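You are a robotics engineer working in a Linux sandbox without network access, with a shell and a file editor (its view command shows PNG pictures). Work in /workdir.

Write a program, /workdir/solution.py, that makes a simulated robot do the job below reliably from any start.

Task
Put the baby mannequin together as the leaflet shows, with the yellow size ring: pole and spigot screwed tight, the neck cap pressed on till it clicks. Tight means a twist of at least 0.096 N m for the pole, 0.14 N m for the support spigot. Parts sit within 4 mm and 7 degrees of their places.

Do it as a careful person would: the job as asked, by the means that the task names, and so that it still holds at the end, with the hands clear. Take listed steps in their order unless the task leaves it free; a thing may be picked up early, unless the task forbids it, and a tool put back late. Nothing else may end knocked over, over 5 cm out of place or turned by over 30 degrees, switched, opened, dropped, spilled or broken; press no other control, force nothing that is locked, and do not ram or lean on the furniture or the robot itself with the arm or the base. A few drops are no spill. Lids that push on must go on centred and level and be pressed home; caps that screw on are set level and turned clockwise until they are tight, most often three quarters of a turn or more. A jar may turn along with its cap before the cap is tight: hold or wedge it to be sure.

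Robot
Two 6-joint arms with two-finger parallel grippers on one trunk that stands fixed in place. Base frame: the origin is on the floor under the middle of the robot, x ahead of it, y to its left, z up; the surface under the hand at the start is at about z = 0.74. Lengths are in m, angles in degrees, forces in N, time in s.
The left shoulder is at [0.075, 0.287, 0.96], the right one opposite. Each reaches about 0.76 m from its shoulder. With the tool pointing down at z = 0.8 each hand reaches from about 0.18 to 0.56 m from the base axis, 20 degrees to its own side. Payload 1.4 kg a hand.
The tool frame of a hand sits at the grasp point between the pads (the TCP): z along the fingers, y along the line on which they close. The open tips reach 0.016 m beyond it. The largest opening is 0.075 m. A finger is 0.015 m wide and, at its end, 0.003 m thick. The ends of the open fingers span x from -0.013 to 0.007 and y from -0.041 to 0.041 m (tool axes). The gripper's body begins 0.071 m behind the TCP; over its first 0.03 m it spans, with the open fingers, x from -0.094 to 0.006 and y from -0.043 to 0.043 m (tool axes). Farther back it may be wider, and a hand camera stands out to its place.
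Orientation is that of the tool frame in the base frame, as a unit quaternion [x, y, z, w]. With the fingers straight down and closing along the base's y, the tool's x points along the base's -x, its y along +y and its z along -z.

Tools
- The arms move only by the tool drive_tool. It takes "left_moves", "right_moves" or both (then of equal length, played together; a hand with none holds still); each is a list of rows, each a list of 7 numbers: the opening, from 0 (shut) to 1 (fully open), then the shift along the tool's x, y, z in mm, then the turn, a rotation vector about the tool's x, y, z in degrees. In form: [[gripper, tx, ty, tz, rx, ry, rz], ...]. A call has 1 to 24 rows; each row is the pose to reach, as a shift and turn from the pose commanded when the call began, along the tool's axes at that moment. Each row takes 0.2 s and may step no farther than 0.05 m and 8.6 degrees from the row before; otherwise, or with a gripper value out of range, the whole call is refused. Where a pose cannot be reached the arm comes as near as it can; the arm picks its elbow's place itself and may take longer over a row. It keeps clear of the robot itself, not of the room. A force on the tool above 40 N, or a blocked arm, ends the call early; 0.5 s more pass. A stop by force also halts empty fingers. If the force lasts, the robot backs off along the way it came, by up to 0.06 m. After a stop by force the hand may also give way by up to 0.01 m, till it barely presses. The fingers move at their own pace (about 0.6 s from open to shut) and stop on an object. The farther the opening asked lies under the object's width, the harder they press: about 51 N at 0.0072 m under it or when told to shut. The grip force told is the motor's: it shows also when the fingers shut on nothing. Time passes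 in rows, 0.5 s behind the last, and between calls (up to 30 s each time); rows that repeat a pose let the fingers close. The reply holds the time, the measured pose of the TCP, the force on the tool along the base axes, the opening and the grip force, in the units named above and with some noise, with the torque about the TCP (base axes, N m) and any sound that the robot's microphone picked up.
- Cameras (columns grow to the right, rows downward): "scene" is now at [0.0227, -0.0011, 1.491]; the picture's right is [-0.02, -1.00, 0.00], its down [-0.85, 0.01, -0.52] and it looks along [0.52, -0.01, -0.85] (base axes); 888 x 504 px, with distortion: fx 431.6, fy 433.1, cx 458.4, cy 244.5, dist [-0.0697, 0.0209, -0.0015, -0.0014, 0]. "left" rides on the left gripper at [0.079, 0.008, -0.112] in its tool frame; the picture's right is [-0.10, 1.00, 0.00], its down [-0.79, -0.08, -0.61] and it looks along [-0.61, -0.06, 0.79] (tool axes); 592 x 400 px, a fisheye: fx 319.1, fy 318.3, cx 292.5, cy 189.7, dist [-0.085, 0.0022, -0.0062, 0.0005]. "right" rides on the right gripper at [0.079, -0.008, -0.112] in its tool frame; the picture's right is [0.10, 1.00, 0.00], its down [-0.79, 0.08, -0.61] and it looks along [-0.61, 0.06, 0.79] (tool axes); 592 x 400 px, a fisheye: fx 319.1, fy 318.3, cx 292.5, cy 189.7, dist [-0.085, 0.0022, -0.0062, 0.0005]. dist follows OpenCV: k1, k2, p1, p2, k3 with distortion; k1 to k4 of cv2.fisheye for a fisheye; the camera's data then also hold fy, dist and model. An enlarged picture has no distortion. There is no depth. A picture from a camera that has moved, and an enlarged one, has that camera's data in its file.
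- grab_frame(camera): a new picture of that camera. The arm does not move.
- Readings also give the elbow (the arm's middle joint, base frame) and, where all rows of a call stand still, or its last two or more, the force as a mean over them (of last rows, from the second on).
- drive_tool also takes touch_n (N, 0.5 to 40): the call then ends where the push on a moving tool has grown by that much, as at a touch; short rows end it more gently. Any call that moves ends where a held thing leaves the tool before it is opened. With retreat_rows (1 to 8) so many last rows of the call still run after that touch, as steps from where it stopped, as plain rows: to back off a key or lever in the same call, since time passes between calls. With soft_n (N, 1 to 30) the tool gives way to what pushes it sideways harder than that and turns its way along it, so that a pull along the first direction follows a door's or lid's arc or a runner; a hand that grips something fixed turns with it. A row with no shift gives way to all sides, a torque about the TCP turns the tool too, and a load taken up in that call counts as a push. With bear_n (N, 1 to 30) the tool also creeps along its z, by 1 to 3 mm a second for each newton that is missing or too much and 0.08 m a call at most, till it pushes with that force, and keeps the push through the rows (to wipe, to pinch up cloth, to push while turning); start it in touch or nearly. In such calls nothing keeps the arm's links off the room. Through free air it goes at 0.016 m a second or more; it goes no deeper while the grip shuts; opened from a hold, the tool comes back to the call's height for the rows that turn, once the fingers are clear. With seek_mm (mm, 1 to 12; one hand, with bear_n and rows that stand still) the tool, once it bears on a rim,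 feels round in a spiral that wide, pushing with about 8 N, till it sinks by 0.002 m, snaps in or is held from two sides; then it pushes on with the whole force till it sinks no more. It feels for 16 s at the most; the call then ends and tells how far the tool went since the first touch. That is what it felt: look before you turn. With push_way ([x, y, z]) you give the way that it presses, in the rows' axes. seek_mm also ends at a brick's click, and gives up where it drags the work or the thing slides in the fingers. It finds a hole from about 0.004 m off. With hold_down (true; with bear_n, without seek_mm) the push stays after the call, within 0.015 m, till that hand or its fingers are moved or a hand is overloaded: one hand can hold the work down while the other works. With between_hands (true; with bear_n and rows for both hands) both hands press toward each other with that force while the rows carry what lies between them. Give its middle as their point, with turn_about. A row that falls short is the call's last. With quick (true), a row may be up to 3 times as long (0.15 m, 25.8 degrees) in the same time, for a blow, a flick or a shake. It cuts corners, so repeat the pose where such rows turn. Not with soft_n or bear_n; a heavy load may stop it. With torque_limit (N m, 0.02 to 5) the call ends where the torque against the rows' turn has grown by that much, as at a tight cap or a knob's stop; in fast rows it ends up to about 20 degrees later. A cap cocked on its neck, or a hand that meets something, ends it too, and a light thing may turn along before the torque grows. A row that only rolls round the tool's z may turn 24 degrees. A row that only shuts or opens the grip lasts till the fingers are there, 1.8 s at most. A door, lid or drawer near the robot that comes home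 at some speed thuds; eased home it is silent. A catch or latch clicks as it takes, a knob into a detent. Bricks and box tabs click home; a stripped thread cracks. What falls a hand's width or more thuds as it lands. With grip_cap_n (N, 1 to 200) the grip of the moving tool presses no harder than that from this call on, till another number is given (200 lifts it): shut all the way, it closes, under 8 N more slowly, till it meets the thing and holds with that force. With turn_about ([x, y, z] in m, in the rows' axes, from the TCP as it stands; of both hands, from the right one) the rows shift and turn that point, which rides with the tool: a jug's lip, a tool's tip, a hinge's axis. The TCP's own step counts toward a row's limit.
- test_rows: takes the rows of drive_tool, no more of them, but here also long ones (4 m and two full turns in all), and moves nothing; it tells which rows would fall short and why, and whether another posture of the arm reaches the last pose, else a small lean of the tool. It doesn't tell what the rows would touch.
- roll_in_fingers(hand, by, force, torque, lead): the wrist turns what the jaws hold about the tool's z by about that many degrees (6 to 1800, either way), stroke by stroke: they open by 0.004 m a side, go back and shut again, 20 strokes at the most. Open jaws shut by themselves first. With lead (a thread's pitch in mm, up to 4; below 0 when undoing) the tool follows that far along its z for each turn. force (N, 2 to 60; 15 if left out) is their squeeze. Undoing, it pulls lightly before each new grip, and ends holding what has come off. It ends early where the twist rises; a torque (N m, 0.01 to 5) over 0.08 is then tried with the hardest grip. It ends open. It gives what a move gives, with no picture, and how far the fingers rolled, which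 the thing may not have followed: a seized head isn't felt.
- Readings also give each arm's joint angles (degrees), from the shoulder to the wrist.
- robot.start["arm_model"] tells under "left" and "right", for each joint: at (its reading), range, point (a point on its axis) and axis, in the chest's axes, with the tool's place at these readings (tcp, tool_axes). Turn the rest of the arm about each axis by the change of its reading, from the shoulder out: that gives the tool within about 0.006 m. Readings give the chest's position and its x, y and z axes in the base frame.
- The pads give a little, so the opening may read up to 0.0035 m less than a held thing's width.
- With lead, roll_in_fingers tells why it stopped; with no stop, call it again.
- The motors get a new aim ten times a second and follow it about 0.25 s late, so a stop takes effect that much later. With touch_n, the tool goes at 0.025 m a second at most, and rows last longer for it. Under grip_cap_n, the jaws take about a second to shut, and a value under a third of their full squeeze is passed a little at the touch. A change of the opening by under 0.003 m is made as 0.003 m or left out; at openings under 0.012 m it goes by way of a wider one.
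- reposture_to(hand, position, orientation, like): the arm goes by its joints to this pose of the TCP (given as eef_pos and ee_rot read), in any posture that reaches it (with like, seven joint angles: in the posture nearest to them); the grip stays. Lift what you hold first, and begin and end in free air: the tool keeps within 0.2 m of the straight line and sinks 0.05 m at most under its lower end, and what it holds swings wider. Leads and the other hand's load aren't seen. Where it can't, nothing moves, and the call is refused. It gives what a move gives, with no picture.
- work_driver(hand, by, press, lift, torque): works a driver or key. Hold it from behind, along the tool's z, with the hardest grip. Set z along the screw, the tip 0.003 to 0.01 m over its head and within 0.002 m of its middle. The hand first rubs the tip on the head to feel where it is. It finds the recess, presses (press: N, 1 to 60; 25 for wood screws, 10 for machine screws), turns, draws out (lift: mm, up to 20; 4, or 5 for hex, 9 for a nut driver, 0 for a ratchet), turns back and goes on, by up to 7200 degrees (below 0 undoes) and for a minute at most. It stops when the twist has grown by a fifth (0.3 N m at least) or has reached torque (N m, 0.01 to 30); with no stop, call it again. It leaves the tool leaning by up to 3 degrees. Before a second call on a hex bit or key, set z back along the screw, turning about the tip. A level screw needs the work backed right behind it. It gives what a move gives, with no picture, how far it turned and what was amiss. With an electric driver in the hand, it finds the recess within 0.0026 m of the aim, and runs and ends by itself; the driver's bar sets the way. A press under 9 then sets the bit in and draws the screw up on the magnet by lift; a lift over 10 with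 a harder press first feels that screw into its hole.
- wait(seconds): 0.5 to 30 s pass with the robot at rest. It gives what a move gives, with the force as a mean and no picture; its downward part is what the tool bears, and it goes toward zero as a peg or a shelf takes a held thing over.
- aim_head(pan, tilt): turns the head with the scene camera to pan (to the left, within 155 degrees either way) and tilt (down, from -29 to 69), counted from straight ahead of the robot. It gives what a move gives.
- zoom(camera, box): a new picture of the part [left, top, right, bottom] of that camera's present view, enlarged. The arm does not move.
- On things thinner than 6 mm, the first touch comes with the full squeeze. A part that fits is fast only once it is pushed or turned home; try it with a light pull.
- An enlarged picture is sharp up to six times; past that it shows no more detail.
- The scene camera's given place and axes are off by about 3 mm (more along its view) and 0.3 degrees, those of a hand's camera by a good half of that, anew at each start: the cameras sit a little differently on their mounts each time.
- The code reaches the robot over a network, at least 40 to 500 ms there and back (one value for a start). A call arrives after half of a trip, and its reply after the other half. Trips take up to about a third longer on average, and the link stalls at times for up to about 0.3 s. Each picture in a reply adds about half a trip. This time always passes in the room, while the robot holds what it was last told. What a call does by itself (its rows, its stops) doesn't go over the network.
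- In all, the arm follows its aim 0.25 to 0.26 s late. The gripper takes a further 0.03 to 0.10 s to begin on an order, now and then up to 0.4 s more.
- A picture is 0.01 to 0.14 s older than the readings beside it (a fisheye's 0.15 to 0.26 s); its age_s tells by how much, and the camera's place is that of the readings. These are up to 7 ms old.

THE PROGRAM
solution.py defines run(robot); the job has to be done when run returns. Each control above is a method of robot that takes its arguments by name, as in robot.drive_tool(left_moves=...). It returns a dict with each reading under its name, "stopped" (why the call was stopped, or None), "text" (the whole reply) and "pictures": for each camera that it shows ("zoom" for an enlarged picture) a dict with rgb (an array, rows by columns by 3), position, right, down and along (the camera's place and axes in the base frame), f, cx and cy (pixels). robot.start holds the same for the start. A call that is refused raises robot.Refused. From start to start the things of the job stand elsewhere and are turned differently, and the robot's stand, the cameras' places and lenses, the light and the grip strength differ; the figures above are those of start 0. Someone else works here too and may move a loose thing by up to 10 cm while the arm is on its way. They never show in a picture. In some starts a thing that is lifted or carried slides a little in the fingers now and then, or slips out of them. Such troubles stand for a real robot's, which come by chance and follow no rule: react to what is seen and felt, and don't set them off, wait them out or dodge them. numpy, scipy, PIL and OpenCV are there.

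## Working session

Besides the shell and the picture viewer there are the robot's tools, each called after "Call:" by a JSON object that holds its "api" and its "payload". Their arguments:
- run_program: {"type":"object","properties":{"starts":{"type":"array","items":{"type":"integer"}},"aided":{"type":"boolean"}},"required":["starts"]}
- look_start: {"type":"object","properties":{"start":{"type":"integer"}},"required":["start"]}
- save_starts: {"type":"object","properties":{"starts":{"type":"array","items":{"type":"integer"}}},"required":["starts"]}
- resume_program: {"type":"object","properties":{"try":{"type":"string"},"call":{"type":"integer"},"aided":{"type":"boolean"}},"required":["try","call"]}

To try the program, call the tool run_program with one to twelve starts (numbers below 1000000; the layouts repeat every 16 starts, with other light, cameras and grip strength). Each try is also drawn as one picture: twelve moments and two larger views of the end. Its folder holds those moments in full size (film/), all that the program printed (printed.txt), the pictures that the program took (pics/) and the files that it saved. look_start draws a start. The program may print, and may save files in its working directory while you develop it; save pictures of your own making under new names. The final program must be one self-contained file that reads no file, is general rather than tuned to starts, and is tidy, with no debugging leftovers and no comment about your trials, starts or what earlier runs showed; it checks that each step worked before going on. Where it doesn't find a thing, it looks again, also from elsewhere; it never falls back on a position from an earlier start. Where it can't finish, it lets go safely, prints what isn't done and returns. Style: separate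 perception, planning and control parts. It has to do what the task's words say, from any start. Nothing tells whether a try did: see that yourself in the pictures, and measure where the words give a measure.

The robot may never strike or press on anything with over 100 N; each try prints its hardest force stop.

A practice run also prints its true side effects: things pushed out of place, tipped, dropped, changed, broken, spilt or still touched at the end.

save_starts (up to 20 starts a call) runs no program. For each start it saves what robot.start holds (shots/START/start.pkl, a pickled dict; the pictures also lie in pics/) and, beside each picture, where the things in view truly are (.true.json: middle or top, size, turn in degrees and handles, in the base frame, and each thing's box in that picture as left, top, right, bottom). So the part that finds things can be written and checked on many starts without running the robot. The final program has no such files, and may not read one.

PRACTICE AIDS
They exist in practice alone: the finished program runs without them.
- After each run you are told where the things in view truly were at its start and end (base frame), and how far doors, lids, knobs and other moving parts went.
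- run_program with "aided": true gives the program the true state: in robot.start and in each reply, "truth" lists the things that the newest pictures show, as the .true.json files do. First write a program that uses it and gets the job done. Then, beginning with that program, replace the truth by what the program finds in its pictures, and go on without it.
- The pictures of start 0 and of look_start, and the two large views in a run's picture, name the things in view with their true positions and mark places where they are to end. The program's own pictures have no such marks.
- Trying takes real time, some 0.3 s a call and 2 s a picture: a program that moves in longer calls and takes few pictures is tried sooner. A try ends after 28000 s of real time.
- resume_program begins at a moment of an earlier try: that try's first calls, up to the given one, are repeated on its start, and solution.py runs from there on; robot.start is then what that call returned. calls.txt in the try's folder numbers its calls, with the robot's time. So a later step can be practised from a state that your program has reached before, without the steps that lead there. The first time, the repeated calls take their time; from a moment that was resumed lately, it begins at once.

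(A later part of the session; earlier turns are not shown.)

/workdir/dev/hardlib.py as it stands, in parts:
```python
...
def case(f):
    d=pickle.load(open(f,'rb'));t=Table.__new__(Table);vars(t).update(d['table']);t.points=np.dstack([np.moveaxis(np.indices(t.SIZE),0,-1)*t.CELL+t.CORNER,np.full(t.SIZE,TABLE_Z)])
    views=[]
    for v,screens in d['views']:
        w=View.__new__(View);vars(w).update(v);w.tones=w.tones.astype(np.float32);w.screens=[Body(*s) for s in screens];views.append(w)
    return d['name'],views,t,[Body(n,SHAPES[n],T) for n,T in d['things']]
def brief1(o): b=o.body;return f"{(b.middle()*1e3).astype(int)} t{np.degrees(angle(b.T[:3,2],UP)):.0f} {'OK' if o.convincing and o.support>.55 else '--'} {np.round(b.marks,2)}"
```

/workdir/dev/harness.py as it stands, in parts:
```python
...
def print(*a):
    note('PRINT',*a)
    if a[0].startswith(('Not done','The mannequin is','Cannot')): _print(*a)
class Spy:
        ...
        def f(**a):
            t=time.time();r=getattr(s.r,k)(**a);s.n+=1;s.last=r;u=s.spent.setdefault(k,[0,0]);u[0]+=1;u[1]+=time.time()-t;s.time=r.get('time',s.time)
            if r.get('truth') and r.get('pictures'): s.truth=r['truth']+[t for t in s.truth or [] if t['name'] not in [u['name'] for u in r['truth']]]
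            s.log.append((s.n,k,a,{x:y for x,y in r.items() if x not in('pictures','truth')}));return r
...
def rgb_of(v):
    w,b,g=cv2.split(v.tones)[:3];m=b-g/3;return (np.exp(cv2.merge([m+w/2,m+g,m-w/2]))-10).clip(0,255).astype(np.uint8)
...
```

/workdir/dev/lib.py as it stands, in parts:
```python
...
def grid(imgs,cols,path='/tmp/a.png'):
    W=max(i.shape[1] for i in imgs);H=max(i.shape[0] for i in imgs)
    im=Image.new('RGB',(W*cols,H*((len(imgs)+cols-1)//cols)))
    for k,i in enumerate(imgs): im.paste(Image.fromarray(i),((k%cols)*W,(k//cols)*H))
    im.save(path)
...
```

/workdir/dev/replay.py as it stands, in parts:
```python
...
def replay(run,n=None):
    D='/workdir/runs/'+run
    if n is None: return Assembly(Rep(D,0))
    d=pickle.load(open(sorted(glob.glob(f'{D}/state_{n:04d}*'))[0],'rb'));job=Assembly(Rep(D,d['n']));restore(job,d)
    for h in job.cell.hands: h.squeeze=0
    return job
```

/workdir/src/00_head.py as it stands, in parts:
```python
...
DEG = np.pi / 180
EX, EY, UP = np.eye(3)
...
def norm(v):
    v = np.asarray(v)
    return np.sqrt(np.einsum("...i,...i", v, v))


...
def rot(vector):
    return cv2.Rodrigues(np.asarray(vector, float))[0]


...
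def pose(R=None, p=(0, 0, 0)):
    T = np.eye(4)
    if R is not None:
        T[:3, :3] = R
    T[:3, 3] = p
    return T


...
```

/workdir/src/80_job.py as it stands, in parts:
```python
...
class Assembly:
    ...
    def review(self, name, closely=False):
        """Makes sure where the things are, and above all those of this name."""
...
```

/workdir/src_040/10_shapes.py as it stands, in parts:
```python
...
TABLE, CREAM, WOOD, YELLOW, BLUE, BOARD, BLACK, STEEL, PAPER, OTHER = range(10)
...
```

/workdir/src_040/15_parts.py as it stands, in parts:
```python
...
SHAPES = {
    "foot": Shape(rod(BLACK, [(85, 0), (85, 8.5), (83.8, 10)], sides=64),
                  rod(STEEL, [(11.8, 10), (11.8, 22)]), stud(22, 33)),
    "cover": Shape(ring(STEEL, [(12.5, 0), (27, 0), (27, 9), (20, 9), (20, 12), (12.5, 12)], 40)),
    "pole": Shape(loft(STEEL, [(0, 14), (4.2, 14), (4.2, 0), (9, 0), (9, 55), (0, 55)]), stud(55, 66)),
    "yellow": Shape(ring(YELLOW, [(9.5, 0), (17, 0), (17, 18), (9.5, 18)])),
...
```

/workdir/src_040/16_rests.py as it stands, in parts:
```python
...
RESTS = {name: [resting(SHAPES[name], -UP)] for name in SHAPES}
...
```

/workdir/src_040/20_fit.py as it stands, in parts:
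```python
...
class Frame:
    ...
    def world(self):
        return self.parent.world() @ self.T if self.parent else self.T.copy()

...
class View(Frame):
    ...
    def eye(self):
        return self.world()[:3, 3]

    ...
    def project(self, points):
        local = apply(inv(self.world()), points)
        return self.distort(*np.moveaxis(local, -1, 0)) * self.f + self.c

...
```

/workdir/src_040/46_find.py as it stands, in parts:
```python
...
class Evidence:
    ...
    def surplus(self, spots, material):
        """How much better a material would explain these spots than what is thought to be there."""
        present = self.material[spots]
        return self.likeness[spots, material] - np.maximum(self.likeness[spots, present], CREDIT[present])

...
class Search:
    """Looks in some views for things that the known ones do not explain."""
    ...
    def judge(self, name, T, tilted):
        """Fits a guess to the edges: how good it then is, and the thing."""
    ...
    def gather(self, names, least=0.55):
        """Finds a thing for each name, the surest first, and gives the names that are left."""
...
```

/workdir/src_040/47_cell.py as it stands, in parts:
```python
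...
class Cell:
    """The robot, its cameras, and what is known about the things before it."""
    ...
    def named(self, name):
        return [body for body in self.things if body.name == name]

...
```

View /workdir/runs/042_start133/film.png

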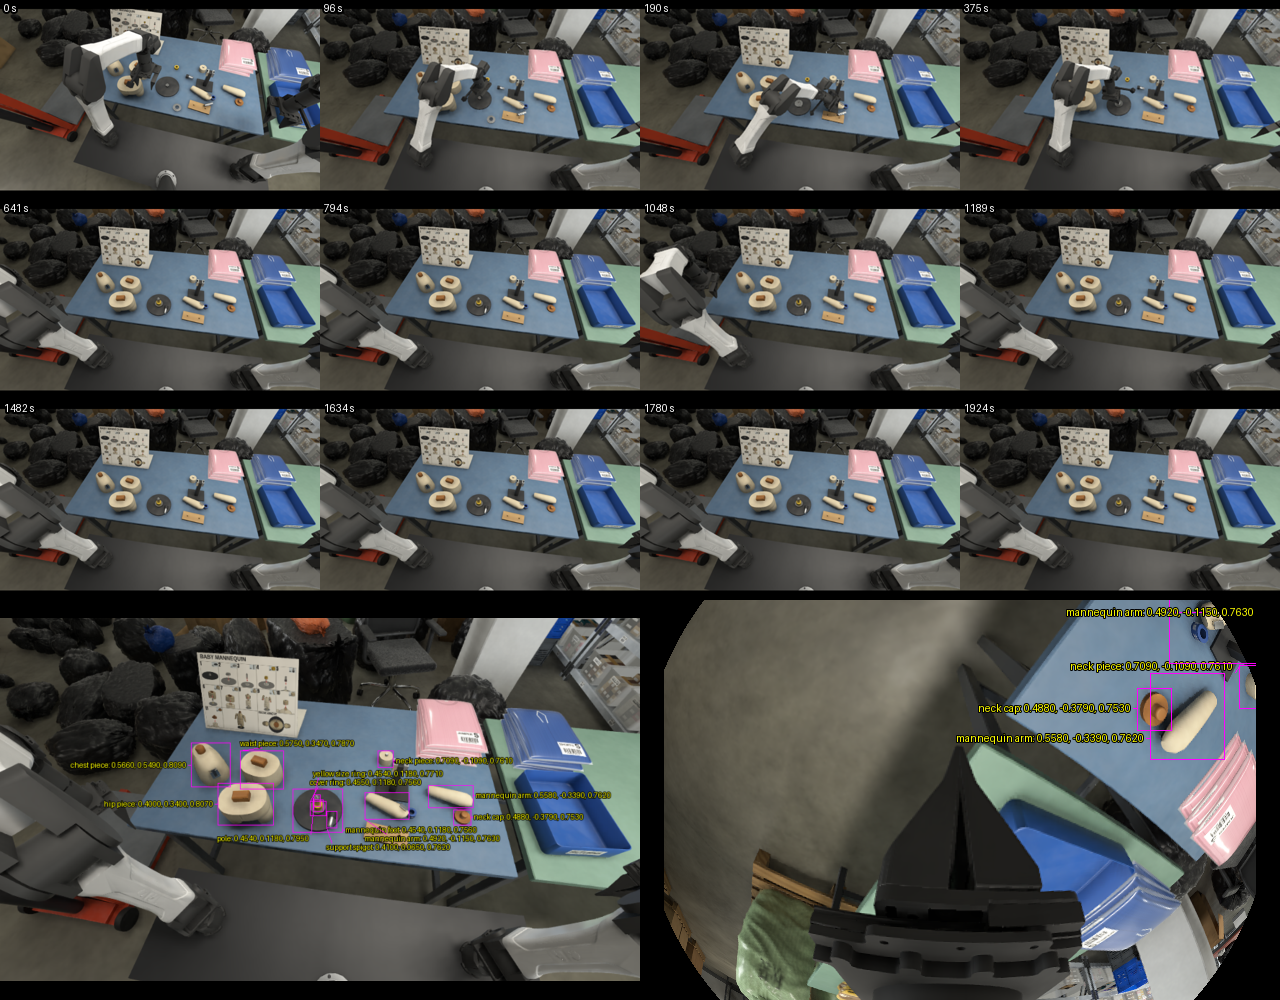

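```bash
cd /workdir; grep -n -E '=====|seek|PRINT' runs/042_start133/out.txt | sed -n 1,40p | cut -c1-200; ls runs/042_start133/state*; cat dev/hardlib.py; cat dev/lib.py; cat src/20_fit.py
```

```text
1:  seek 1 ['<arm [ 558 -339  762] y72 t67 err [ 3.9 -5.5  0.6] t67>', '<yellow [683  89 749] y-60 t0 err [ 4.3 -3.1  0. ] t0>', '<neck [ 709 -109  761] y80 t0 err [ 5.3 -3.9  0.5] t0>', '<cap [ 488 -
10:  seek 9 ['<arm [ 492 -115  763] y109 t103 err [ 4.2 -4.   2.4] t103>', '<spigot [613 -22 752] y-14 t95 err [ 4.3 -3.1  0.9] t95>', '<arm [ 558 -339  762] y72 t67 err [ 4.1 -5.6  0.5] t68>', '<pole
11:===== cover1 @40 sim 64 real 215 cpu 41
49:===== pole1 @112 sim 170 real 443 cpu 55
127:===== yellow1 @280 sim 469 real 1050 cpu 85
159:===== spigot1 @345 sim 551 real 1236 cpu 96
182:PRINT The spigot: the spigot has slipped out of the fingers.
184:===== trouble @401 sim 630 real 1420 cpu 112
185:===== spigot1 @404 sim 640 real 1431 cpu 112
186:  seek 1 []
188:  seek 2 []
190:  seek 3 []
192:  seek 4 []
194:  seek 5 []
196:  seek 6 []
198:  seek 7 []
200:  seek 8 []
201:PRINT The spigot: the spigot is not to be seen.
203:===== trouble @451 sim 793 real 1694 cpu 181
204:===== spigot1 @451 sim 793 real 1694 cpu 181
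205:  seek 1 []
207:  seek 2 []
209:  seek 3 []
211:  seek 4 []
213:  seek 5 []
215:  seek 6 []
217:  seek 7 []
219:  seek 8 []
220:PRINT The spigot: the spigot is not to be seen.
222:===== trouble @495 sim 925 real 1939 cpu 246
223:===== spigot1 @495 sim 925 real 1939 cpu 246
224:  seek 1 []
226:  seek 2 []
228:  seek 3 []
231:  seek 4 []
233:  seek 5 []
235:  seek 6 []
237:  seek 7 []
239:  seek 8 []
240:PRINT The spigot: the spigot is not to be seen.
runs/042_start133/state_0040_cover1.pkl
runs/042_start133/state_0112_pole1.pkl
runs/042_start133/state_0280_yellow1.pkl
runs/042_start133/state_0345_spigot1.pkl
runs/042_start133/state_0401_trouble.pkl
runs/042_start133/state_0404_spigot1.pkl
runs/042_start133/state_0451_spigot1.pkl
runs/042_start133/state_0451_trouble.pkl
runs/042_start133/state_0495_spigot1.pkl
runs/042_start133/state_0495_trouble.pkl
runs/042_start133/state_0537_spigot1.pkl
runs/042_start133/state_0537_trouble.pkl
runs/042_start133/state_0580_spigot1.pkl
runs/042_start133/state_0580_trouble.pkl
runs/042_start133/state_0631_spigot1.pkl
runs/042_start133/state_0631_trouble.pkl
runs/042_start133/state_0675_spigot1.pkl
runs/042_start133/state_0675_trouble.pkl
runs/042_start133/state_0723_spigot1.pkl
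runs/042_start133/state_0723_trouble.pkl
runs/042_start133/state_0770_spigot1.pkl
runs/042_start133/state_0770_trouble.pkl
runs/042_start133/state_0814_trouble.pkl
import sys;sys.path.insert(0,'/workdir/dev')
from lib import *
TRUE={'arm':pickle.load(open('/workdir/dev/hard/039_start120_1015.pkl','rb'))['found'][0],'spigot':pose(np.eye(3),(.451,-.194,.74))}
def case(f):
    d=pickle.load(open(f,'rb'));t=Table.__new__(Table);vars(t).update(d['table']);t.points=np.dstack([np.moveaxis(np.indices(t.SIZE),0,-1)*t.CELL+t.CORNER,np.full(t.SIZE,TABLE_Z)])
    views=[]
    for v,screens in d['views']:
        w=View.__new__(View);vars(w).update(v);w.tones=w.tones.astype(np.float32);w.screens=[Body(*s) for s in screens];views.append(w)
    return d['name'],views,t,[Body(n,SHAPES[n],T) for n,T in d['things']]
def brief1(o): b=o.body;return f"{(b.middle()*1e3).astype(int)} t{np.degrees(angle(b.T[:3,2],UP)):.0f} {'OK' if o.convincing and o.support>.55 else '--'} {np.round(b.marks,2)}"
import glob,os,pickle,json,time,sys
import numpy as np
from PIL import Image
np.set_printoptions(precision=3,suppress=True,linewidth=170)
for _f in sorted(glob.glob('/workdir/src/*.py')): exec(compile(open(_f).read(),_f,'exec'))
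def loadpic(path):
    p=json.load(open(path[:-4]+'.json'));p={k:(np.array(v) if isinstance(v,list) else v) for k,v in p.items()}
    p['rgb']=np.array(Image.open(path).convert('RGB'));return p
def mkview(p,*a):
    v=View(p,*a);v.rgb=p['rgb'];return v
def draw(view,bodies,fit=None,scale=1,crop=None,scenery=()):
    img=cv2.resize(view.rgb,None,fx=scale,fy=scale,interpolation=cv2.INTER_CUBIC);allp=[]
    for b in bodies:
        es=[e for e in fit.edges if e.view is view and e.body is b] if fit else [Edges(view,b,list(bodies)+list(scenery),.002,300)]
        for e in es:
            if not e.count: continue
            P=view.project(apply(b.world(),e.local));allp.append(P);fo=e.found if fit else np.ones(len(P))
            for p,f in zip(P,fo): cv2.circle(img,tuple(int(x) for x in ((p+.5)*scale-.5)*16),14,(0,255,0) if f>.4 else (255,0,0),-1,cv2.LINE_AA,4)
    if crop and allp:
        P=np.concatenate(allp);c=(P.min(0)+P.max(0))/2*scale
        img=cv2.getRectSubPix(img,crop,(float(int(c[0])),float(int(c[1]))))
    return img
def grid(imgs,cols,path='/tmp/a.png'):
    W=max(i.shape[1] for i in imgs);H=max(i.shape[0] for i in imgs)
    im=Image.new('RGB',(W*cols,H*((len(imgs)+cols-1)//cols)))
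    for k,i in enumerate(imgs): im.paste(Image.fromarray(i),((k%cols)*W,(k//cols)*H))
    im.save(path)
NAMES={'mannequin foot':'foot','cover ring':'cover','yellow size ring':'yellow','hip piece':'hip','waist piece':'waist','chest piece':'chest','neck piece':'neck','mannequin arm':'arm','pole':'pole','support spigot':'spigot','neck cap':'cap','peg board':'board','arm holder':'holder','blue size ring':'blue'}
class Fake:
    def __init__(s,start): s.start=start
def note(*a): print(*a)
def layout_truth(s):
    out=[]
    for f in glob.glob(f'/workdir/shots/{s}/pics/*.true.json'):
        d=json.load(open(f))
        for t in (d if isinstance(d,list) else d['things']):
            if t['name'] in NAMES and not any(o['name']==t['name'] and o['centre']==t['centre'] for o in out): out.append(t)
    return out
def fake_cell(s,rng):
    c=Cell(Fake(pickle.load(open(f'/workdir/shots/{s}/start.pkl','rb'))))
    for t in layout_truth(s):
        n=NAMES[t['name']]
        if n=='arm': rest=RESTS[n][0 if t['tilt']>101 else 6 if t['tilt']<80 else rng.choice([3,9])];yaw=rng.uniform(0,6.3)
        elif n in('pole','spigot'): rest=RESTS[n][0];yaw=rng.uniform(0,6.3)
        else: rest=RESTS[n][0];yaw=t['yaw']*DEG
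        c.things.append(Body(n,SHAPES[n],pose(rot(UP*yaw),(*t['centre'][:2],0))@rest))
    return c
SURVEYS={int(d.split('start')[1]):d for d in glob.glob('/workdir/runs/02[89]_start*')}
def load_survey(n):
    s=pickle.load(open(SURVEYS[n]+'/survey.pkl','rb'));s['start']=pickle.load(open(SURVEYS[n]+'/start.pkl','rb'));return s
VOL=np.array(list(itertools.product((.24,.85),(-.58,.7),(.74,.88))))
def scene_view(s):
    v=View(s['frame']['pictures']['scene']);v.sharpen(VOL,[t['pictures']['zoom'] for t in s['tiles']]);v.rgb=rgb_of(v);return v
def err(b,tr):
    ts=[t for t in tr if NAMES[t['name']]==b.name]
    if not ts: return '-'
    t=min(ts,key=lambda t:norm(t['centre']-b.middle()));e=(b.middle()-t['centre'])/MM;w=SYMMETRY.get(b.name,0)
    return f"e{norm(e[:2]):.0f},{e[2]:.0f} t{np.degrees(angle(b.world()[:3,2],UP))-t['tilt']:.0f}"+(f" y{np.degrees(wrap(yaw_of(b.world())-t['yaw']*DEG,2*np.pi/w)):.0f}" if w else '')
def offline_cell(s):
    c=Cell(Fake(s['start']))
    for h in c.hands: h.read(s['parked'])
    v=scene_view(s);v.screens=[Body(b.name,b.shape,b.world()) for h in c.hands for b in h.bodies()];return c,v
def rgb_of(v):
    w,b,g=cv2.split(v.tones)[:3];m=b-g/3;return (np.exp(cv2.merge([m+w/2,m+g,m-w/2]))-10).clip(0,255).astype(np.uint8)
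class Replay:
    def __init__(s,d): s.d=d;s.start=d['start'];s.pic={'scene':d['frame']}
    def grab_frame(s,camera): return s.pic[camera]
def offline_survey(n,hands=True):
    s=load_survey(n);r=Replay(s);c=Cell(r)
    for h in c.hands: h.read(s['parked'])
    def overview():
        v=c.view();v.sharpen(c.WORKPLACE,[t['pictures']['zoom'] for t in s['tiles']]);v.rgb=rgb_of(v);return v
    c.overview=overview;views=[c.survey()];c.first=list(c.things)
    if hands:
        for h in c.hands:
            mounted=False
            for name,reading,f in s['hands']:
                if name!=h.name: continue
                for x in c.hands: x.read(reading)
                r.pic[name]=f;mounted=mounted or c.find_mount(h);v=c.locate(h)
                if v: v.rgb=f['pictures'][name]['rgb'];views.append(v)
            for x in c.hands: x.read(s['parked'])
    return c,views
def brief(bodies,tr,every=False):
    msg=''
    for b in bodies:
        e=err(b,tr);nums=[abs(float(x)) for x in __import__('re').findall(r'-?\d+',e)]
        if every or b.name in LYING or b.marks[0]<.6 or b.marks[1]<.4 or (nums and (nums[0]>12 or max(nums[1:])>3)): msg+=f' | {b.name} {" ".join(str(int(100*m)) for m in b.marks)} {e}'
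    return msg+f' ({len(bodies)})'
def known_cell(L):
    things,table,hands,head=pickle.load(open(f'/workdir/dev/known/{L}.pkl','rb'));s=load_survey(32+L);c=Cell(Fake(s['start']))
    c.things=[Body(n,SHAPES[n],T) for n,T in things];c.head=Frame(head);c.table=t=Table.__new__(Table);vars(t).update(table)
    t.points=np.dstack([np.moveaxis(np.indices(t.SIZE),0,-1)*t.CELL+t.CORNER,np.full(t.SIZE,TABLE_Z)])
    for b in c.things: b.surface()
    for h,(e,m) in zip(c.hands,hands): h.errors,h.mount=e,m;h.read(s['parked'])
    return c
_h=open('/workdir/dev/harness.py').read()
exec(_h[_h.index('def truth('):_h.index('def finish(')])
def report(*a): pass
class Quiet:
    n=0;truth=None;time=0;Refused=Exception
    def __init__(s,start): s.start=start
Fake.truth=Replay.truth=None
def state(path):
    path=glob.glob('/workdir/runs/'+path+'*.pkl')[0]
    job=Assembly(Quiet(pickle.load(open(os.path.dirname(path)+'/start.pkl','rb'))));restore(job,pickle.load(open(path,'rb')));return job
def corpus(pat='*'):
    return [s for f in sorted(glob.glob(f'/workdir/dev/corpus/{pat}.pkl')) for s in pickle.load(open(f,'rb'))]
_starts={}
def snap_cell(s):
    if s['run'] not in _starts: _starts[s['run']]=pickle.load(open(f"/workdir/runs/{s['run']}/start.pkl",'rb'))
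    c=Cell(Quiet(_starts[s['run']]));c.head=Frame(s['head']);c.things=[Body(n,SHAPES[n],T) for n,T,*_ in s['things']]
    fr={h.name:h.tool for h in c.hands};fr.update(dict(enumerate(c.things)));fr['head']=c.head
    for b,(_,_,sp,par) in zip(c.things,s['things']): b.spread=sp.copy();b.parent=fr.get(par)
    for h,(v,load) in zip(c.hands,s['hands']):
        vars(h).update({k:(float(x) if k=='width' else x.copy()) for k,x in v.items()});h.load=fr.get(load);h._place()
    views=[]
    for f,T,par in s['views']:
        v=mkview(loadpic(f),T,fr[par]);hand=next((h for h in c.hands if h.name==par),None)
        v.screens=[b for h in c.hands for b in h.bodies() if not(h is hand and (b is h.camera or b.name=='link'))];views.append(v)
    return c,views,[c.things[i] for i in s['sought']],[h for h in c.hands if h.name in s['with_hands']]


# ======================================================================================
# Perception: fitting shapes to the edges in pictures
# ======================================================================================

# Usual colour of each material as (warmth = log R/B, log brightness), the table's being zero.
TONES = np.array([(0, 0), (0.7, 0.25), (1.5, -0.1), (2.0, 0.3), (-0.6, -0.5), (1.15, 0.2),
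                  (0.4, -0.8), (0.3, 0.0), (0.45, 0.3), (0.4, -0.3)])


class Frame:
    """A pose, given in a parent frame, that fits may correct."""

    def __init__(self, T, parent=None):
        self.T, self.parent = np.array(T, float), parent

    def chain(self):
        return [self] + (self.parent.chain() if self.parent else [])

    def world(self):
        return self.parent.world() @ self.T if self.parent else self.T.copy()

    def join(self, parent):
        """Stays where it is, but moves with this parent from now on."""
        self.T, self.parent = inv(parent.world()) @ self.world() if parent else self.world(), parent

    @contextlib.contextmanager
    def supposed(self, parent, T):
        """Is elsewhere for a while."""
        before, self.parent, self.T = (self.parent, self.T), parent, T
        yield
        self.parent, self.T = before


class Body(Frame):
    def __init__(self, name, shape, T, parent=None):
        super().__init__(T, parent)
        self.name, self.shape = name, shape
        self.spread = np.diag(np.repeat([2 * MM, 2 * DEG], 3) ** 2)

    def middle(self):
        return apply(self.world(), self.shape.centre)

    def lowest(self):
        return apply(self.world(), self.shape.corners)[:, 2].min()

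    def surface(self):
        """Comes up out of the table, where a fit has left it too low."""
        if self.parent is None:
            self.T = shift(UP * max(TABLE_Z - self.lowest(), 0)) @ self.T

    def leeway(self, shifts, turns):
        """The covariance if its middle is so far off along the base's axes (mm), and turned about them."""
        A = np.kron(np.eye(2), self.world()[:3, :3].T)
        A[:3, 3:] = np.cross(self.shape.centre, A[3:, 3:].T).T
        return (A * np.r_[np.ones(3) * shifts * MM, np.ones(3) * turns * DEG] ** 2) @ A.T

    def loosen(self, shifts, turns):
        self.spread = self.leeway(shifts, turns)

    def slack(self):
        """The covariance of how a touch may move it: on its host, on the table, or in the fingers."""
        if isinstance(self.parent, Body):
            return self.leeway(*{"hip": (0.4, (0.5, 0.5, 3)), "arm": (1.2, 1.5)}.get(self.name, (0.4, 0.5)))
        if self.parent is None and self.T[2, 2] > np.cos(DEG) and self.T[2, 3] < TABLE_Z + 2 * MM:
            return self.leeway((2, 2, 0.2), (0.1, 0.1, 2.5))
        return self.leeway(2, 2.5)

    def unsettle(self, scale=1.0):
        self.spread = self.spread + scale ** 2 * self.slack()


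def tones_of(rgb):
    """Warmth, brightness, greenness and glare of each pixel."""
    r, g, b = cv2.split(cv2.GaussianBlur(np.log(rgb.astype(np.float32) + 10), (0, 0), 0.6))
    return cv2.merge([r - b, (r + g + b) / 3, g - (r + b) / 2, ((r - 5.52) / 0.04).clip(0, 1)])


class View(Frame):
    """One picture with its lens; the frame is the camera's (x right, y down, z ahead)."""

    def __init__(self, picture, T=None, parent=None):
        super().__init__(self.told(picture) if T is None else T, parent)
        self.f = np.array([picture["f"], picture.get("fy", picture["f"])])
        self.c = np.array([picture["cx"], picture["cy"]])
        self.model, self.dist = picture.get("model"), picture.get("dist")
        self.size = np.array(picture["rgb"].shape[1::-1])
        self.tones, self.screens = tones_of(picture["rgb"]), []

    @staticmethod
    def told(picture):
        axes = np.c_[picture["right"], picture["down"], picture["along"]]
        return pose(Rotation.from_matrix(axes).as_matrix(), picture["position"])

    def eye(self):
        return self.world()[:3, 3]

    def distort(self, x, y, z):
        k = self.dist
        if self.model == "fisheye":
            r = np.maximum(np.hypot(x, y), 1e-9)
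            t = np.minimum(np.arctan2(r, z), 1.35)
            s = t * (1 + t * t * (k[0] + t * t * (k[1] + t * t * (k[2] + t * t * k[3])))) / r
            return np.stack([x * s, y * s], -1)
        z = np.maximum(z, 1e-4)
        a, b = x / z, y / z
        if self.model == "radial":
            r2 = np.minimum(a * a + b * b, 4)
            g = 1 + k[0] * r2 + k[1] * r2 * r2
            a, b = (a * g + 2 * k[2] * a * b + k[3] * (r2 + 2 * a * a),
                    b * g + k[2] * (r2 + 2 * b * b) + 2 * k[3] * a * b)
        return np.stack([a, b], -1)

    def project(self, points):
        local = apply(inv(self.world()), points)
        return self.distort(*np.moveaxis(local, -1, 0)) * self.f + self.c

    def rays(self, pixels):
        goal = (np.asarray(pixels, float) - self.c) / self.f

        def direction(p):
            if self.model != "fisheye":
                return unit(np.concatenate([p, np.ones_like(p[..., :1])], -1))
            t = norm(p)[..., None]
            return np.concatenate([unit(p) * np.sin(t), np.cos(t)], -1)

        guess = goal.copy()
        for _ in range(8 if self.model else 0):
            guess += goal - self.distort(*np.moveaxis(direction(guess), -1, 0))
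        return direction(guess) @ self.world()[:3, :3].T

    def shows(self, pixels, margin=0):
        inside = ((pixels >= margin) & (pixels <= self.size - 1 - margin)).all(-1)
        return inside & (norm(pixels - self.c) < 290) if self.model == "fisheye" else inside

    def sample(self, pixels):
        return cv2.remap(self.tones, pixels.astype(np.float32), None, cv2.INTER_LINEAR,
                         borderMode=cv2.BORDER_REPLICATE)

    def freeze(self):
        """Stays true to the moment it was taken, wherever the hands go."""
        self.join(None)
        self.screens = [Body(b.name, b.shape, b.world()) for b in self.screens]
        return self

    def sharpen(self, volume, enlargements, f=1400.0):
        """Becomes a sharp view of a volume, pieced together from enlargements of its parts."""
        local = apply(inv(self.world()), volume)
        spots = local[:, :2] / local[:, 2:] * f
        low, size = spots.min(0), np.ptp(spots, axis=0).astype(int)
        columns, rows = (np.arange(n, dtype=np.float32) + np.float32(a) for n, a in zip(size, low))
        self.tones = np.concatenate([self.sample(self.distort(*np.meshgrid(columns, strip), f) * self.f + self.c)
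                                     for strip in np.array_split(rows, 16)])
        self.f, self.c, self.size, self.model = np.full(2, f), -low, size, None
        for picture in enlargements:
            k, tones = f / picture["f"], tones_of(picture["rgb"])
            placing = np.c_[np.eye(2) * k, self.c - k * np.array([picture["cx"], picture["cy"]])]
            plain = cv2.warpAffine(self.tones, placing, tones.shape[1::-1], flags=cv2.WARP_INVERSE_MAP)[::9, ::9]
            tones[..., :3] += np.median((plain - tones[::9, ::9])[plain[..., 1] > 0], 0)[:3]
            cv2.warpAffine(tones, placing, size.tolist(), self.tones, borderMode=cv2.BORDER_TRANSPARENT)


def first_hit(eye, rays, bodies):
    """Depth, material and the body's number (-1: none) for rays from one eye."""
    depth = np.full(len(rays), np.inf)
    material = np.where(rays[:, 2] < -0.1, TABLE, OTHER)
    owner = np.full(len(rays), -1)
    for number, body in enumerate(bodies):
        back = inv(body.world())
        t, face = body.shape.cast(apply(back, eye), rays @ back[:3, :3].T)
        nearer = t < depth
        depth[nearer], owner[nearer] = t[nearer], number
        material[nearer] = body.shape.material[face[nearer]]
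    return depth, material, owner


class Edges:
    """A body's outline in one view, and how much each spot across it looks like that edge."""

    def __init__(self, view, body, scenery, reach, count):
        self.view, self.body, self.reach = view, body, reach
        T, eye = body.world(), view.eye()
        self.scale = view.f[0] / max(norm(body.middle() - eye), 0.05)
        step = max(4 / self.scale, 9 * body.shape.radius / count)
        local, run, crease = body.shape.outline(apply(inv(T), eye), step)
        points = apply(T, local)
        pixels = view.project(points)
        along = unit(view.project(points + run @ T[:3, :3].T * 1e-4) - pixels)
        across = along[:, ::-1] * [1, -1]
        keep = view.shows(pixels, 3)
        local, points, pixels, along, across, crease = (
            a[keep] for a in (local, points, pixels, along, across, crease))
        self.count = 0
        if not len(local):
            return
        rays = view.rays(np.r_[pixels - 1.5 * across, pixels + 1.5 * across])
        bodies = [body] + [b for b in scenery + view.screens if b is not body]
        depth, material, owner = (a.reshape(2, -1) for a in first_hit(eye, rays, bodies))
        own_depth = norm(points - eye)
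        slack = 0.6 * MM + 4 / self.scale
        keep = (depth.max(0) > own_depth - slack) & (owner == 0).any(0)
        keep &= ~((owner > 0) & (depth < own_depth - slack - 2 * MM)).any(0)
        self.local, self.pixels, self.across = local[keep], pixels[keep], across[keep]
        self.material, self.crease = material[:, keep], crease[keep]
        self.count = len(self.local)
        if self.count:
            self._measure(along[keep], float(np.clip(reach * self.scale, 3, 90)))

    def _measure(self, along, reach):
        self.pitch = max(0.5, reach / 24)
        n, w = int(np.ceil(reach / self.pitch)), 3
        marks = np.arange(-n - w, n + w + 1) * self.pitch
        line = self.pixels[:, None] + self.across[:, None] * marks[:, None]
        spread = max(1.0, self.pitch)
        profile = sum(self.view.sample(line + along[:, None] * k * spread) for k in (-2, -1, 0, 1, 2))
        length = 2 * n + 1
        jump = sum(weight * (profile[:, w + k:w + k + length] - profile[:, w - k:w - k + length])
                   for k, weight in ((1, 0.45), (2, 0.35), (3, 0.2))) / 5
        before, after = self.material
        expected = TONES[after] - TONES[before]
        vague = np.isin(self.material, (STEEL, OTHER)).any(0)
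        warm = np.where(vague, np.abs(expected[:, 0]) > 0.8, np.abs(expected[:, 0]) > 0.25)
        light = ~vague & (np.abs(expected[:, 1]) > 0.6)
        size = np.hypot(jump[..., 0], jump[..., 1])
        agreement = (jump[..., :2] * unit(np.sign(expected) * np.c_[warm, 0.7 * light])[:, None]).sum(2)
        strength = np.where((warm | light)[:, None], np.minimum(size, 2 * agreement), size).clip(0)
        full = np.where(warm | light, 0.22, 0.1)[:, None]
        left, mid, right = strength[:, :-2], strength[:, 1:-1], strength[:, 2:]
        peak = (mid >= left) & (mid > right) & self.view.shows(line[:, w + 1:-w - 1], 2)
        between = 0.5 * (left - right) / np.minimum(left - 2 * mid + right, -1e-6)
        score = np.where(peak, mid ** 3 / (mid ** 3 + full ** 3) * (1 + 0.5 * np.minimum(mid, 1)), 0)
        best = np.argsort(-score, axis=1)[:, :5]
        self.score = np.take_along_axis(score, best, 1)
        self.offset = np.take_along_axis(marks[w + 1:-w - 1] + between.clip(-1, 1) * self.pitch, best, 1)
        self.trust = np.where((self.material == STEEL).any(0) & ~warm, 0.5, 1.0)

    def pull(self, sigma):
        """World points, their gradients, and how far and how surely the edges pull them."""
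        points = apply(self.body.world(), self.local)
        pixels = self.view.project(points + np.r_[np.zeros((1, 3)), np.eye(3) * 1e-5][:, None])
        place = ((pixels - self.pixels) * self.across).sum(2)
        gap = self.offset - place[0][:, None]
        likely = self.score * np.exp(-0.5 * (gap / sigma) ** 2)
        total = likely.sum(1) + 1e-12
        self.found = total / (total + 0.15)
        self.gap = (likely * gap).sum(1) / total
        return points, (place[1:] - place[0]).T / 1e-5, self.gap, self.found * self.trust


class Prior:
    """Lets a fit move a frame: spreads along and about its own axes, or a full covariance."""

    def __init__(self, frame, spread, T=None):
        spread = np.asarray(spread, float)
        self.frame, self.T = frame, frame.T.copy() if T is None else T
        self.information = np.diag(spread ** -2.0) if spread.ndim == 1 else np.linalg.inv(spread)

    def miss(self):
        return twist(inv(self.T) @ self.frame.T)


class Fit:
    """Moves the frames that have priors till the bodies' outlines lie on the views' edges."""

    def __init__(self, views, bodies, priors, scenery=(), reach=8 * MM, count=150, finest=0.8, in_hand=np.inf):
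        self.priors = priors
        scenery = list(bodies) + [b for b in scenery if b not in bodies]
        while True:
            self.edges = [Edges(v, b, scenery, min(reach, in_hand) if v.parent in b.chain() else reach, count)
                          for v in views for b in bodies]
            self.edges = [e for e in self.edges if e.count]
            for share in (0.5, 0.5, 0.35, 0.35, 0.25, 0.25, 0.18):
                self._step(share, finest)
            if reach * 0.18 * max([e.scale for e in self.edges] + [0]) < finest:
                break
            reach *= 0.36

    def _step(self, share, finest):
        n = 6 * len(self.priors)
        H, g = np.zeros((n, n)), np.zeros(n)
        for e in self.edges:
            sigma = max(share * e.reach * e.scale, finest)
            points, gradient, gap, weight = e.pull(sigma)
            J = np.zeros((len(points), n))
            for i, prior in enumerate(self.priors):
                sign = (prior.frame in e.body.chain()) - (prior.frame in e.view.chain())
                if sign:
                    W = prior.frame.world()
                    local = gradient @ W[:3, :3]
                    J[:, 6 * i:6 * i + 6] = sign * np.c_[local, np.cross(apply(inv(W), points), local)]
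            weight = weight / (sigma ** 2 + (0.25 * MM * e.scale) ** 2)
            H += (J.T * weight) @ J
            g += J.T @ (weight * gap)
        self.evidence = H.copy()
        for i, prior in enumerate(self.priors):
            span = slice(6 * i, 6 * i + 6)
            H[span, span] += prior.information
            g[span] -= prior.information @ prior.miss()
        self.covariance = np.linalg.inv(H)
        for prior, move in zip(self.priors, (self.covariance @ g).reshape(-1, 6)):
            prior.frame.T = prior.frame.T @ untwist(move)

    def spread_of(self, frame):
        i = 6 * [prior.frame for prior in self.priors].index(frame)
        return self.covariance[i:i + 6, i:i + 6]

    def support(self, body=None, view=None):
        """The share of the visible outline that was found, and how many points that is."""
        chosen = [e for e in self.edges if body in (None, *e.body.chain()) and view in (None, e.view)]
        found = sum((e.found * e.trust).sum() for e in chosen)
        return found / max(sum(e.trust.sum() for e in chosen), 1), found

    def credit(self, body):
        """The support for a body and what it carries; a middling one where the views show too little of it."""
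        shown = sum(e.trust.sum() for e in self.edges if body in (None, *e.body.chain()))
        return self.support(body)[0] if shown > 12 else 0.5
```

```bash
cd /workdir; export OMP_NUM_THREADS=1 OPENBLAS_NUM_THREADS=1; ls dev/hard; sed -n 45,62p src/15_parts.py; cat src/16_rests.py; cat > dev/grabcase.py <<'E'
# grabcase.py RUN N NAME: replays a review and stores the views of its last seek as a hard case
import sys;sys.path.insert(0,'/workdir/dev')
import replay as R
from replay import *
run,n,name=sys.argv[1],int(sys.argv[2]),sys.argv[3]
job=replay(run,n);keep={}
def seek(self,views,_s=Cell.seek):
    keep['views']=list(views);keep['things']=[(b.name,b.world()) for b in self.things];return _s(self,views)
Cell.seek=seek
try: job.review(name)
except Exception as e: print('ended',repr(e))
vs=[({k:(v.astype(np.float16) if k=='tones' else v) for k,v in vars(w).items() if k not in('screens','rgb')},[(b.name,b.shape,b.world()) for b in w.screens]) for w in keep['views']]
pickle.dump(dict(name=name,views=vs,things=keep['things'],table={k:v for k,v in vars(job.cell.table).items() if k!='points'},found=[b.world() for b in job.cell.named(name)]),open(f'/workdir/dev/hard/{run}_{n}.pkl','wb'))
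print(len(vs),'views')
E
time python dev/grabcase.py 042_start133 404 spigot 2>&1 | tail -20
```

```text
039_start117_412.pkl
039_start117_456.pkl
039_start120_1015.pkl
039_start120_900.pkl
039_start120_943.pkl
                  rod(STEEL, [(11.8, 10), (11.8, 22)]), stud(22, 33)),
    "cover": Shape(ring(STEEL, [(12.5, 0), (27, 0), (27, 9), (20, 9), (20, 12), (12.5, 12)], 40)),
    "pole": Shape(loft(STEEL, [(0, 14), (4.2, 14), (4.2, 0), (9, 0), (9, 55), (0, 55)]), stud(55, 66)),
    "yellow": Shape(ring(YELLOW, [(9.5, 0), (17, 0), (17, 18), (9.5, 18)])),
    "blue": Shape(ring(BLUE, [(9.5, 0), (17, 0), (17, 18), (9.5, 18)])),
    "spigot": Shape(loft(BLACK, [(0, 12), (4.2, 12), (4.2, 0), (13.55, 0), (13.55, 19.8), (0, 19.8)]),
                    rod(STEEL, [(10, 19.8), (10, 49.6), (7.05, 53.7)])),
    "hip": Shape(torso([(77.7, 55.3, 62), (78.3, 58.1, 79.5), (75.3, 59.3, 110.3)]), tenon(110.3),
                 *[rod(CREAM, [(28.9, 32.8, 0), (31.4, 44.3, 62)], at=shift(EX * side * 47 * MM))
                   for side in (1, -1)]),
    "waist": Shape(torso([(75.1, 59, 0), (74.7, 60.1, 25), (73.4, 59.2, 50), (72.3, 57.3, 70.3)]),
                   tenon(70.3)),
    "chest": Shape(torso([(72.2, 57.2, 0), (73.3, 55.4, 29), (74.4, 50.3, 60), (74.1, 43.2, 82.4),
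                          (69.4, 38.2, 95.4), (38.9, 28.1, 115.3)]),
                   rod(WOOD, [(14.9, 115.3), (14.9, 132.8), (12.1, 137)]), *slots(75.3, 85)),
    "arm": Shape(limb(), box(STEEL, (0, 3), (-7.4, 7.4), (0, 27))),
    "neck": Shape(rod(CREAM, [(27.15, 0), (27, 34)], sides=40),
                  rod(STEEL, [(5.9, 34), (5.9, 41), (4.5, 43)], sides=20)),


def resting(shape, down):
    """The pose in which a shape lies on the table with this side down, its middle over the origin."""
    R = rot(swing(down, -UP)) if down[2] < 0.999 else rot(EX * np.pi)
    middle = R @ shape.centre
    return pose(R, (-middle[0], -middle[1], TABLE_Z - (shape.corners @ R[2]).min()))


def lying(shape, roll):
    """The same for a long shape that lies on its side, rolled so far."""
    downs = [heading(roll) * np.cos(a) + UP * np.sin(a) for a in np.arange(-35, 36) * DEG]
    weight = np.average(shape.middles, 0, shape.areas)
    return resting(shape, min(downs, key=lambda down: ((shape.corners - weight) @ down).max()))


RESTS = {name: [resting(SHAPES[name], -UP)] for name in SHAPES}
RESTS.update({name: [lying(SHAPES[name], 0)] for name in ("pole", "spigot")})
RESTS["arm"] = [lying(SHAPES["arm"], roll * DEG) for roll in range(0, 360, 30)]

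# In how many ways a thing that is not round looks the same about its z.
SYMMETRY = {"hip": 2, "waist": 2, "chest": 2, "board": 2, "holder": 2, "arm": 1, "leaflet": 1}
# Turned so, the pole looks the same but for its stud.
END_FOR_END = turn(EX * np.pi, UP * 27.5 * MM)
LYING = ("arm", "pole", "spigot")
RINGS = ("cover", "yellow", "blue")
FLAT = ("foot", "holder", "board", "yellow", "blue", "cover")
  seek 1 []
  locate right 0.8066505741800444 166.17001828108914 [-0.518  0.562  0.704 -1.074 -2.002 -0.072]
  seek 2 []
  locate left 0.6770377836121969 115.77346099768567 [-0.526  1.212  0.026  1.371  5.145  2.643]
  seek 3 []
  locate right 0.778113506375918 214.75932775975338 [-2.487  1.536  0.13   2.267 -5.62  -8.305]
  seek 4 []
  locate left 0.7448697182850254 43.947313378816496 [ 2.554 -0.969 -0.047  1.685  1.86  -2.58 ]
  seek 5 []
  locate right 0.8171737499842617 200.20756874614412 [-0.998 -0.261  0.922 -0.693 -1.051 -3.459]
  seek 6 []
  locate left 0.7586473384269253 337.9773892691952 [-0.605 -0.771  0.705  0.462 -0.198 -0.73 ]
  seek 7 []
  locate right 0.7420198038723389 439.6467337943608 [ 1.224 -0.789 -0.208 -6.479 -0.018  1.611]
  seek 8 []
8 views
real	1m9.104s
user	1m7.451s
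sys	0m0.763s
```

```bash
cd /workdir; export OMP_NUM_THREADS=1 OPENBLAS_NUM_THREADS=1; cat > /tmp/t1.py <<'E'
import sys;sys.path.insert(0,'/workdir/dev')
from hardlib import *
name,views,table,things=case('/workdir/dev/hard/042_start133_404.pkl')
foot=[b for b in things if b.name=='foot'][0];print(foot.world()[:3,3])
P=np.array([.41,.065,.762])+foot.world()[:3,3]*(1,1,0)-np.array([.454,.118,0])
imgs=[]
for v in views:
    img=rgb_of(v);c=v.project(P);half=0.07*v.f[0]/norm(P-v.eye())
    imgs.append(cv2.resize(cv2.getRectSubPix(img,(int(2*half),)*2,tuple(map(float,np.clip(c,0,v.size-1)))),(400,400),interpolation=cv2.INTER_CUBIC))
grid(imgs,4)
for k in (1,3,8):
    s=Search(views[:k],table,things);print(k,'seeds',[int((e.on_table&(e.surplus(np.arange(len(e.on_table)),m)>.45)&(norm(e.ground-P)<.06)).sum()) for e in s.evidence for m in (BLACK,STEEL)], np.bincount(SHAPES['spigot'].material,SHAPES['spigot'].areas))
    s.gather(['spigot']);print(*[brief1(o) for o in sorted(s.rejected,key=lambda o:-o.support)[:6]],sep='\n')
    best=[]
    for a in range(0,360,20):
        T=pose(rot(UP*a*DEG),(*P[:2],0.01))@RESTS['spigot'][0];best.append(s.judge('spigot',T,True))
    print(' near truth:',*[brief1(o) for o in sorted(best,key=lambda o:-o.support)[:3]],sep='\n   ')
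E
python /tmp/t1.py
```

```text
[0.458 0.115 0.74 ]
1 seeds [0, 97] [0.    0.    0.    0.    0.    0.    0.003 0.003]
[ 543 -375  768] t48 -- [0.44 0.59 0.35]
[ 552 -377  759] t77 -- [0.35 0.57 0.28]
[ 550 -377  764] t62 -- [0.32 0.38 0.2 ]
[ 545 -387  752] t96 -- [0.32 0.63 0.19]
[ 557 -375  753] t90 -- [0.32 0.78 0.17]
[ 547 -383  758] t79 -- [0.31 0.57 0.31]
 near truth:
   [412  61 762] t95 -- [0.81 0.07 1.07]
   [412  61 762] t95 -- [0.6  0.08 1.07]
   [415  61 763] t84 -- [ 0.46 -0.09  1.04]
3 seeds [0, 97, 0, 0, 0, 0] [0.    0.    0.    0.    0.    0.    0.003 0.003]
[ 544 -381  763] t67 -- [0.4  0.28 0.64]
[ 553 -376  755] t94 -- [0.38 0.49 0.48]
[ 542 -359  754] t93 -- [0.36 0.29 0.61]
[ 542 -360  754] t90 -- [0.35 0.27 0.67]
[ 551 -379  753] t98 -- [0.32 0.44 0.53]
[ 549 -373  763] t65 -- [0.32 0.39 0.57]
 near truth:
   [412  61 762] t95 -- [0.81 0.07 1.07]
   [412  61 762] t95 -- [0.6  0.08 1.07]
   [415  61 763] t84 -- [ 0.46 -0.09  1.04]
8 seeds [0, 97, 0, 0, 0, 0, 0, 17, 0, 0, 0, 3, 0, 0, 0, 2] [0.    0.    0.    0.    0.    0.    0.003 0.003]
[ 504 -128  753] t94 -- [0.56 0.24 0.53]
[ 486 -166  755] t90 -- [ 0.5  -0.18  0.85]
[ 467 -150  755] t86 -- [0.45 0.14 0.39]
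[367 384 769] t12 -- [0.45 0.37 0.3 ]
[ 496 -124  752] t96 -- [0.44 0.07 0.51]
[ 497 -118  753] t93 -- [0.43 0.19 0.55]
 near truth:
   [413  61 761] t95 -- [0.79 0.08 2.33]
   [413  61 761] t96 -- [0.69 0.1  2.33]
   [412  62 762] t96 -- [0.55 0.09 2.41]
```

View /tmp/a.png

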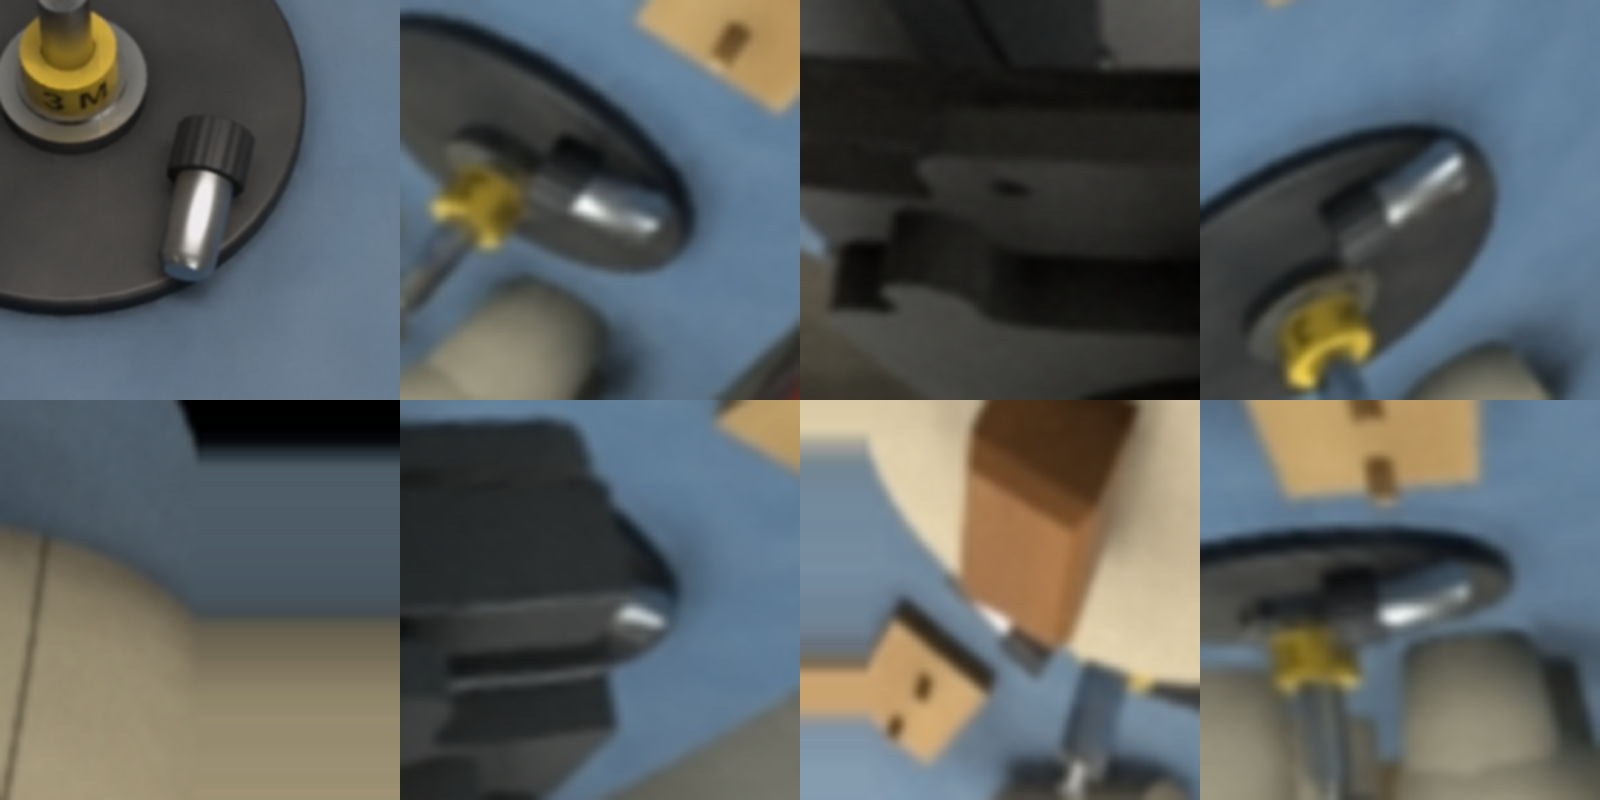

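```bash
cd /workdir; export OMP_NUM_THREADS=1 OPENBLAS_NUM_THREADS=1; for f in $(grep -l 'slipped out' runs/03[3-9]_start*/out.txt runs/042*/out.txt); do echo "== $f"; awk '/slipped out/ && /PRINT/ {print "   " prev2; print "   " $0; want=1} /seek/ && want && !/\[\]/ {print "   " $0; want=0} /^ +@|plan|width/ {prev2=$0}' $f | cut -c1-210; done
```

```text
== runs/033_start68/out.txt
     width 48.8 54.0 52.9
   PRINT The cover: the cover has slipped out of the fingers.
     seek 1 ['<cover [619  35 746] y-75 t0 err [-0.9 -0.6  0. ] t0>']
   plan waist @747 cpu143 0.07 ['l w52 t30'] True [404 149 908]
   PRINT The waist: the waist has slipped out of the fingers.
     seek 1 ['<waist [548 321 787] y-89 t0 err [-2.6  0.9  0.2] t0>']
   plan waist @781 cpu148 0.01 ['l w52 t50'] True [404 149 907]
   PRINT The waist: the waist has slipped out of the fingers.
     seek 1 ['<waist [537 320 787] y-89 t0 err [-1.9  0.3  0.2] t0>']
== runs/033_start77/out.txt
   plan chest @588 cpu131 0.23 ['l w31 t45'] True [450 164 978]
   PRINT The chest: the chest has slipped out of the fingers.
     seek 1 ['<chest [492 318 809] y176 t0 err [-4.6 -1.7 -0.4] t0>']
== runs/033_start79/out.txt
     width 49.8 50.0 52.8
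   PRINT The hip: the hip has slipped out of the fingers.
     seek 1 ['<hip [468 279 807] y87 t0 err [-3.4 -1.   0.2] t0>']
     width 49.8 50.0 52.7
   PRINT The hip: the hip has slipped out of the fingers.
     seek 1 ['<hip [470 280 807] y87 t0 err [-3.8 -1.2  0.2] t0>']
== runs/035_start81/out.txt
     width 49.6 50.0 59.5
   PRINT The waist: the waist has slipped out of the fingers.
     seek 1 ['<waist [616 191 787] y88 t0 err [3.6 0.8 0.2] t0>']
== runs/035_start94/out.txt
     width 40.9 42.09 53.7
   PRINT The spigot: the arm has slipped out of the fingers.
     seek 1 ['<arm [525  14 763] y163 t103 err [-1.9  0.2  1.8] t102>']
== runs/036_start101/out.txt
     width 22.3 22.5 59.0
   PRINT The cap: the cap has slipped out of the fingers.
     seek 1 ['<cap [ 487 -377  753] y120 t0 err [ 4.6 -0.9  0.4] t0>']
== runs/036_start106/out.txt
     width 19.1 20.0 54.6
   PRINT The spigot: the spigot has slipped out of the fingers.
     seek 1 ['<spigot [ 473 -232  752] y17 t94 err [-2.8 -1.   1. ] t94>']
== runs/039_start113/out.txt
     width 17.1 18.0 60.3
   PRINT The pole: the pole has slipped out of the fingers.
     seek 1 ['<pole [394  26 749] y-78 t90 err [-0.5  0.2  2.4] t91>']
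   plan waist @641 cpu183 0.17 ['l w52 t26'] True [427 125 907]
   PRINT The waist: the waist has slipped out of the fingers.
     seek 1 ['<waist [598 215 787] y87 t0 err [4.  3.7 0.2] t0>']
== runs/039_start117/out.txt
   plan spigot @368 cpu125 0.02 ['r w21 t35'] True [456 120 822]
   PRINT The spigot: the spigot has slipped out of the fingers.
     seek 1 ['<blue [ 478 -201  749] y-101 t0 err [7.5 0.  0. ] t0>']
== runs/042_start130/out.txt
   plan chest @627 cpu122 0.34 ['l w31 t46'] True [482 153 978]
   PRINT The chest: the chest has slipped out of the fingers.
     seek 1 ['<chest [477 541 809] y62 t0 err [-1.3  1.8 -0.4] t0>']
== runs/042_start133/out.txt
   plan spigot @399 cpu109 0.02 ['r w21 t34'] True [457 115 823]
   PRINT The spigot: the spigot has slipped out of the fingers.
== runs/042_start137/out.txt
   plan cover @90 cpu45 1.45 ['l w51 t48'] True [456 175 750]
   PRINT The cover: the cover has slipped out of the fingers.
     seek 1 ['<cover [612 112 746] y116 t0 err [ 4.2 -2.9  0. ] t0>']
== runs/042_start138/out.txt
   plan chest @575 cpu113 0.13 ['l w31 t46'] True [401  90 978]
   PRINT The chest: the chest has slipped out of the fingers.
     seek 1 ['<chest [506 349 809] y-9 t0 err [ 6.5  0.4 -0.5] t0>']
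```

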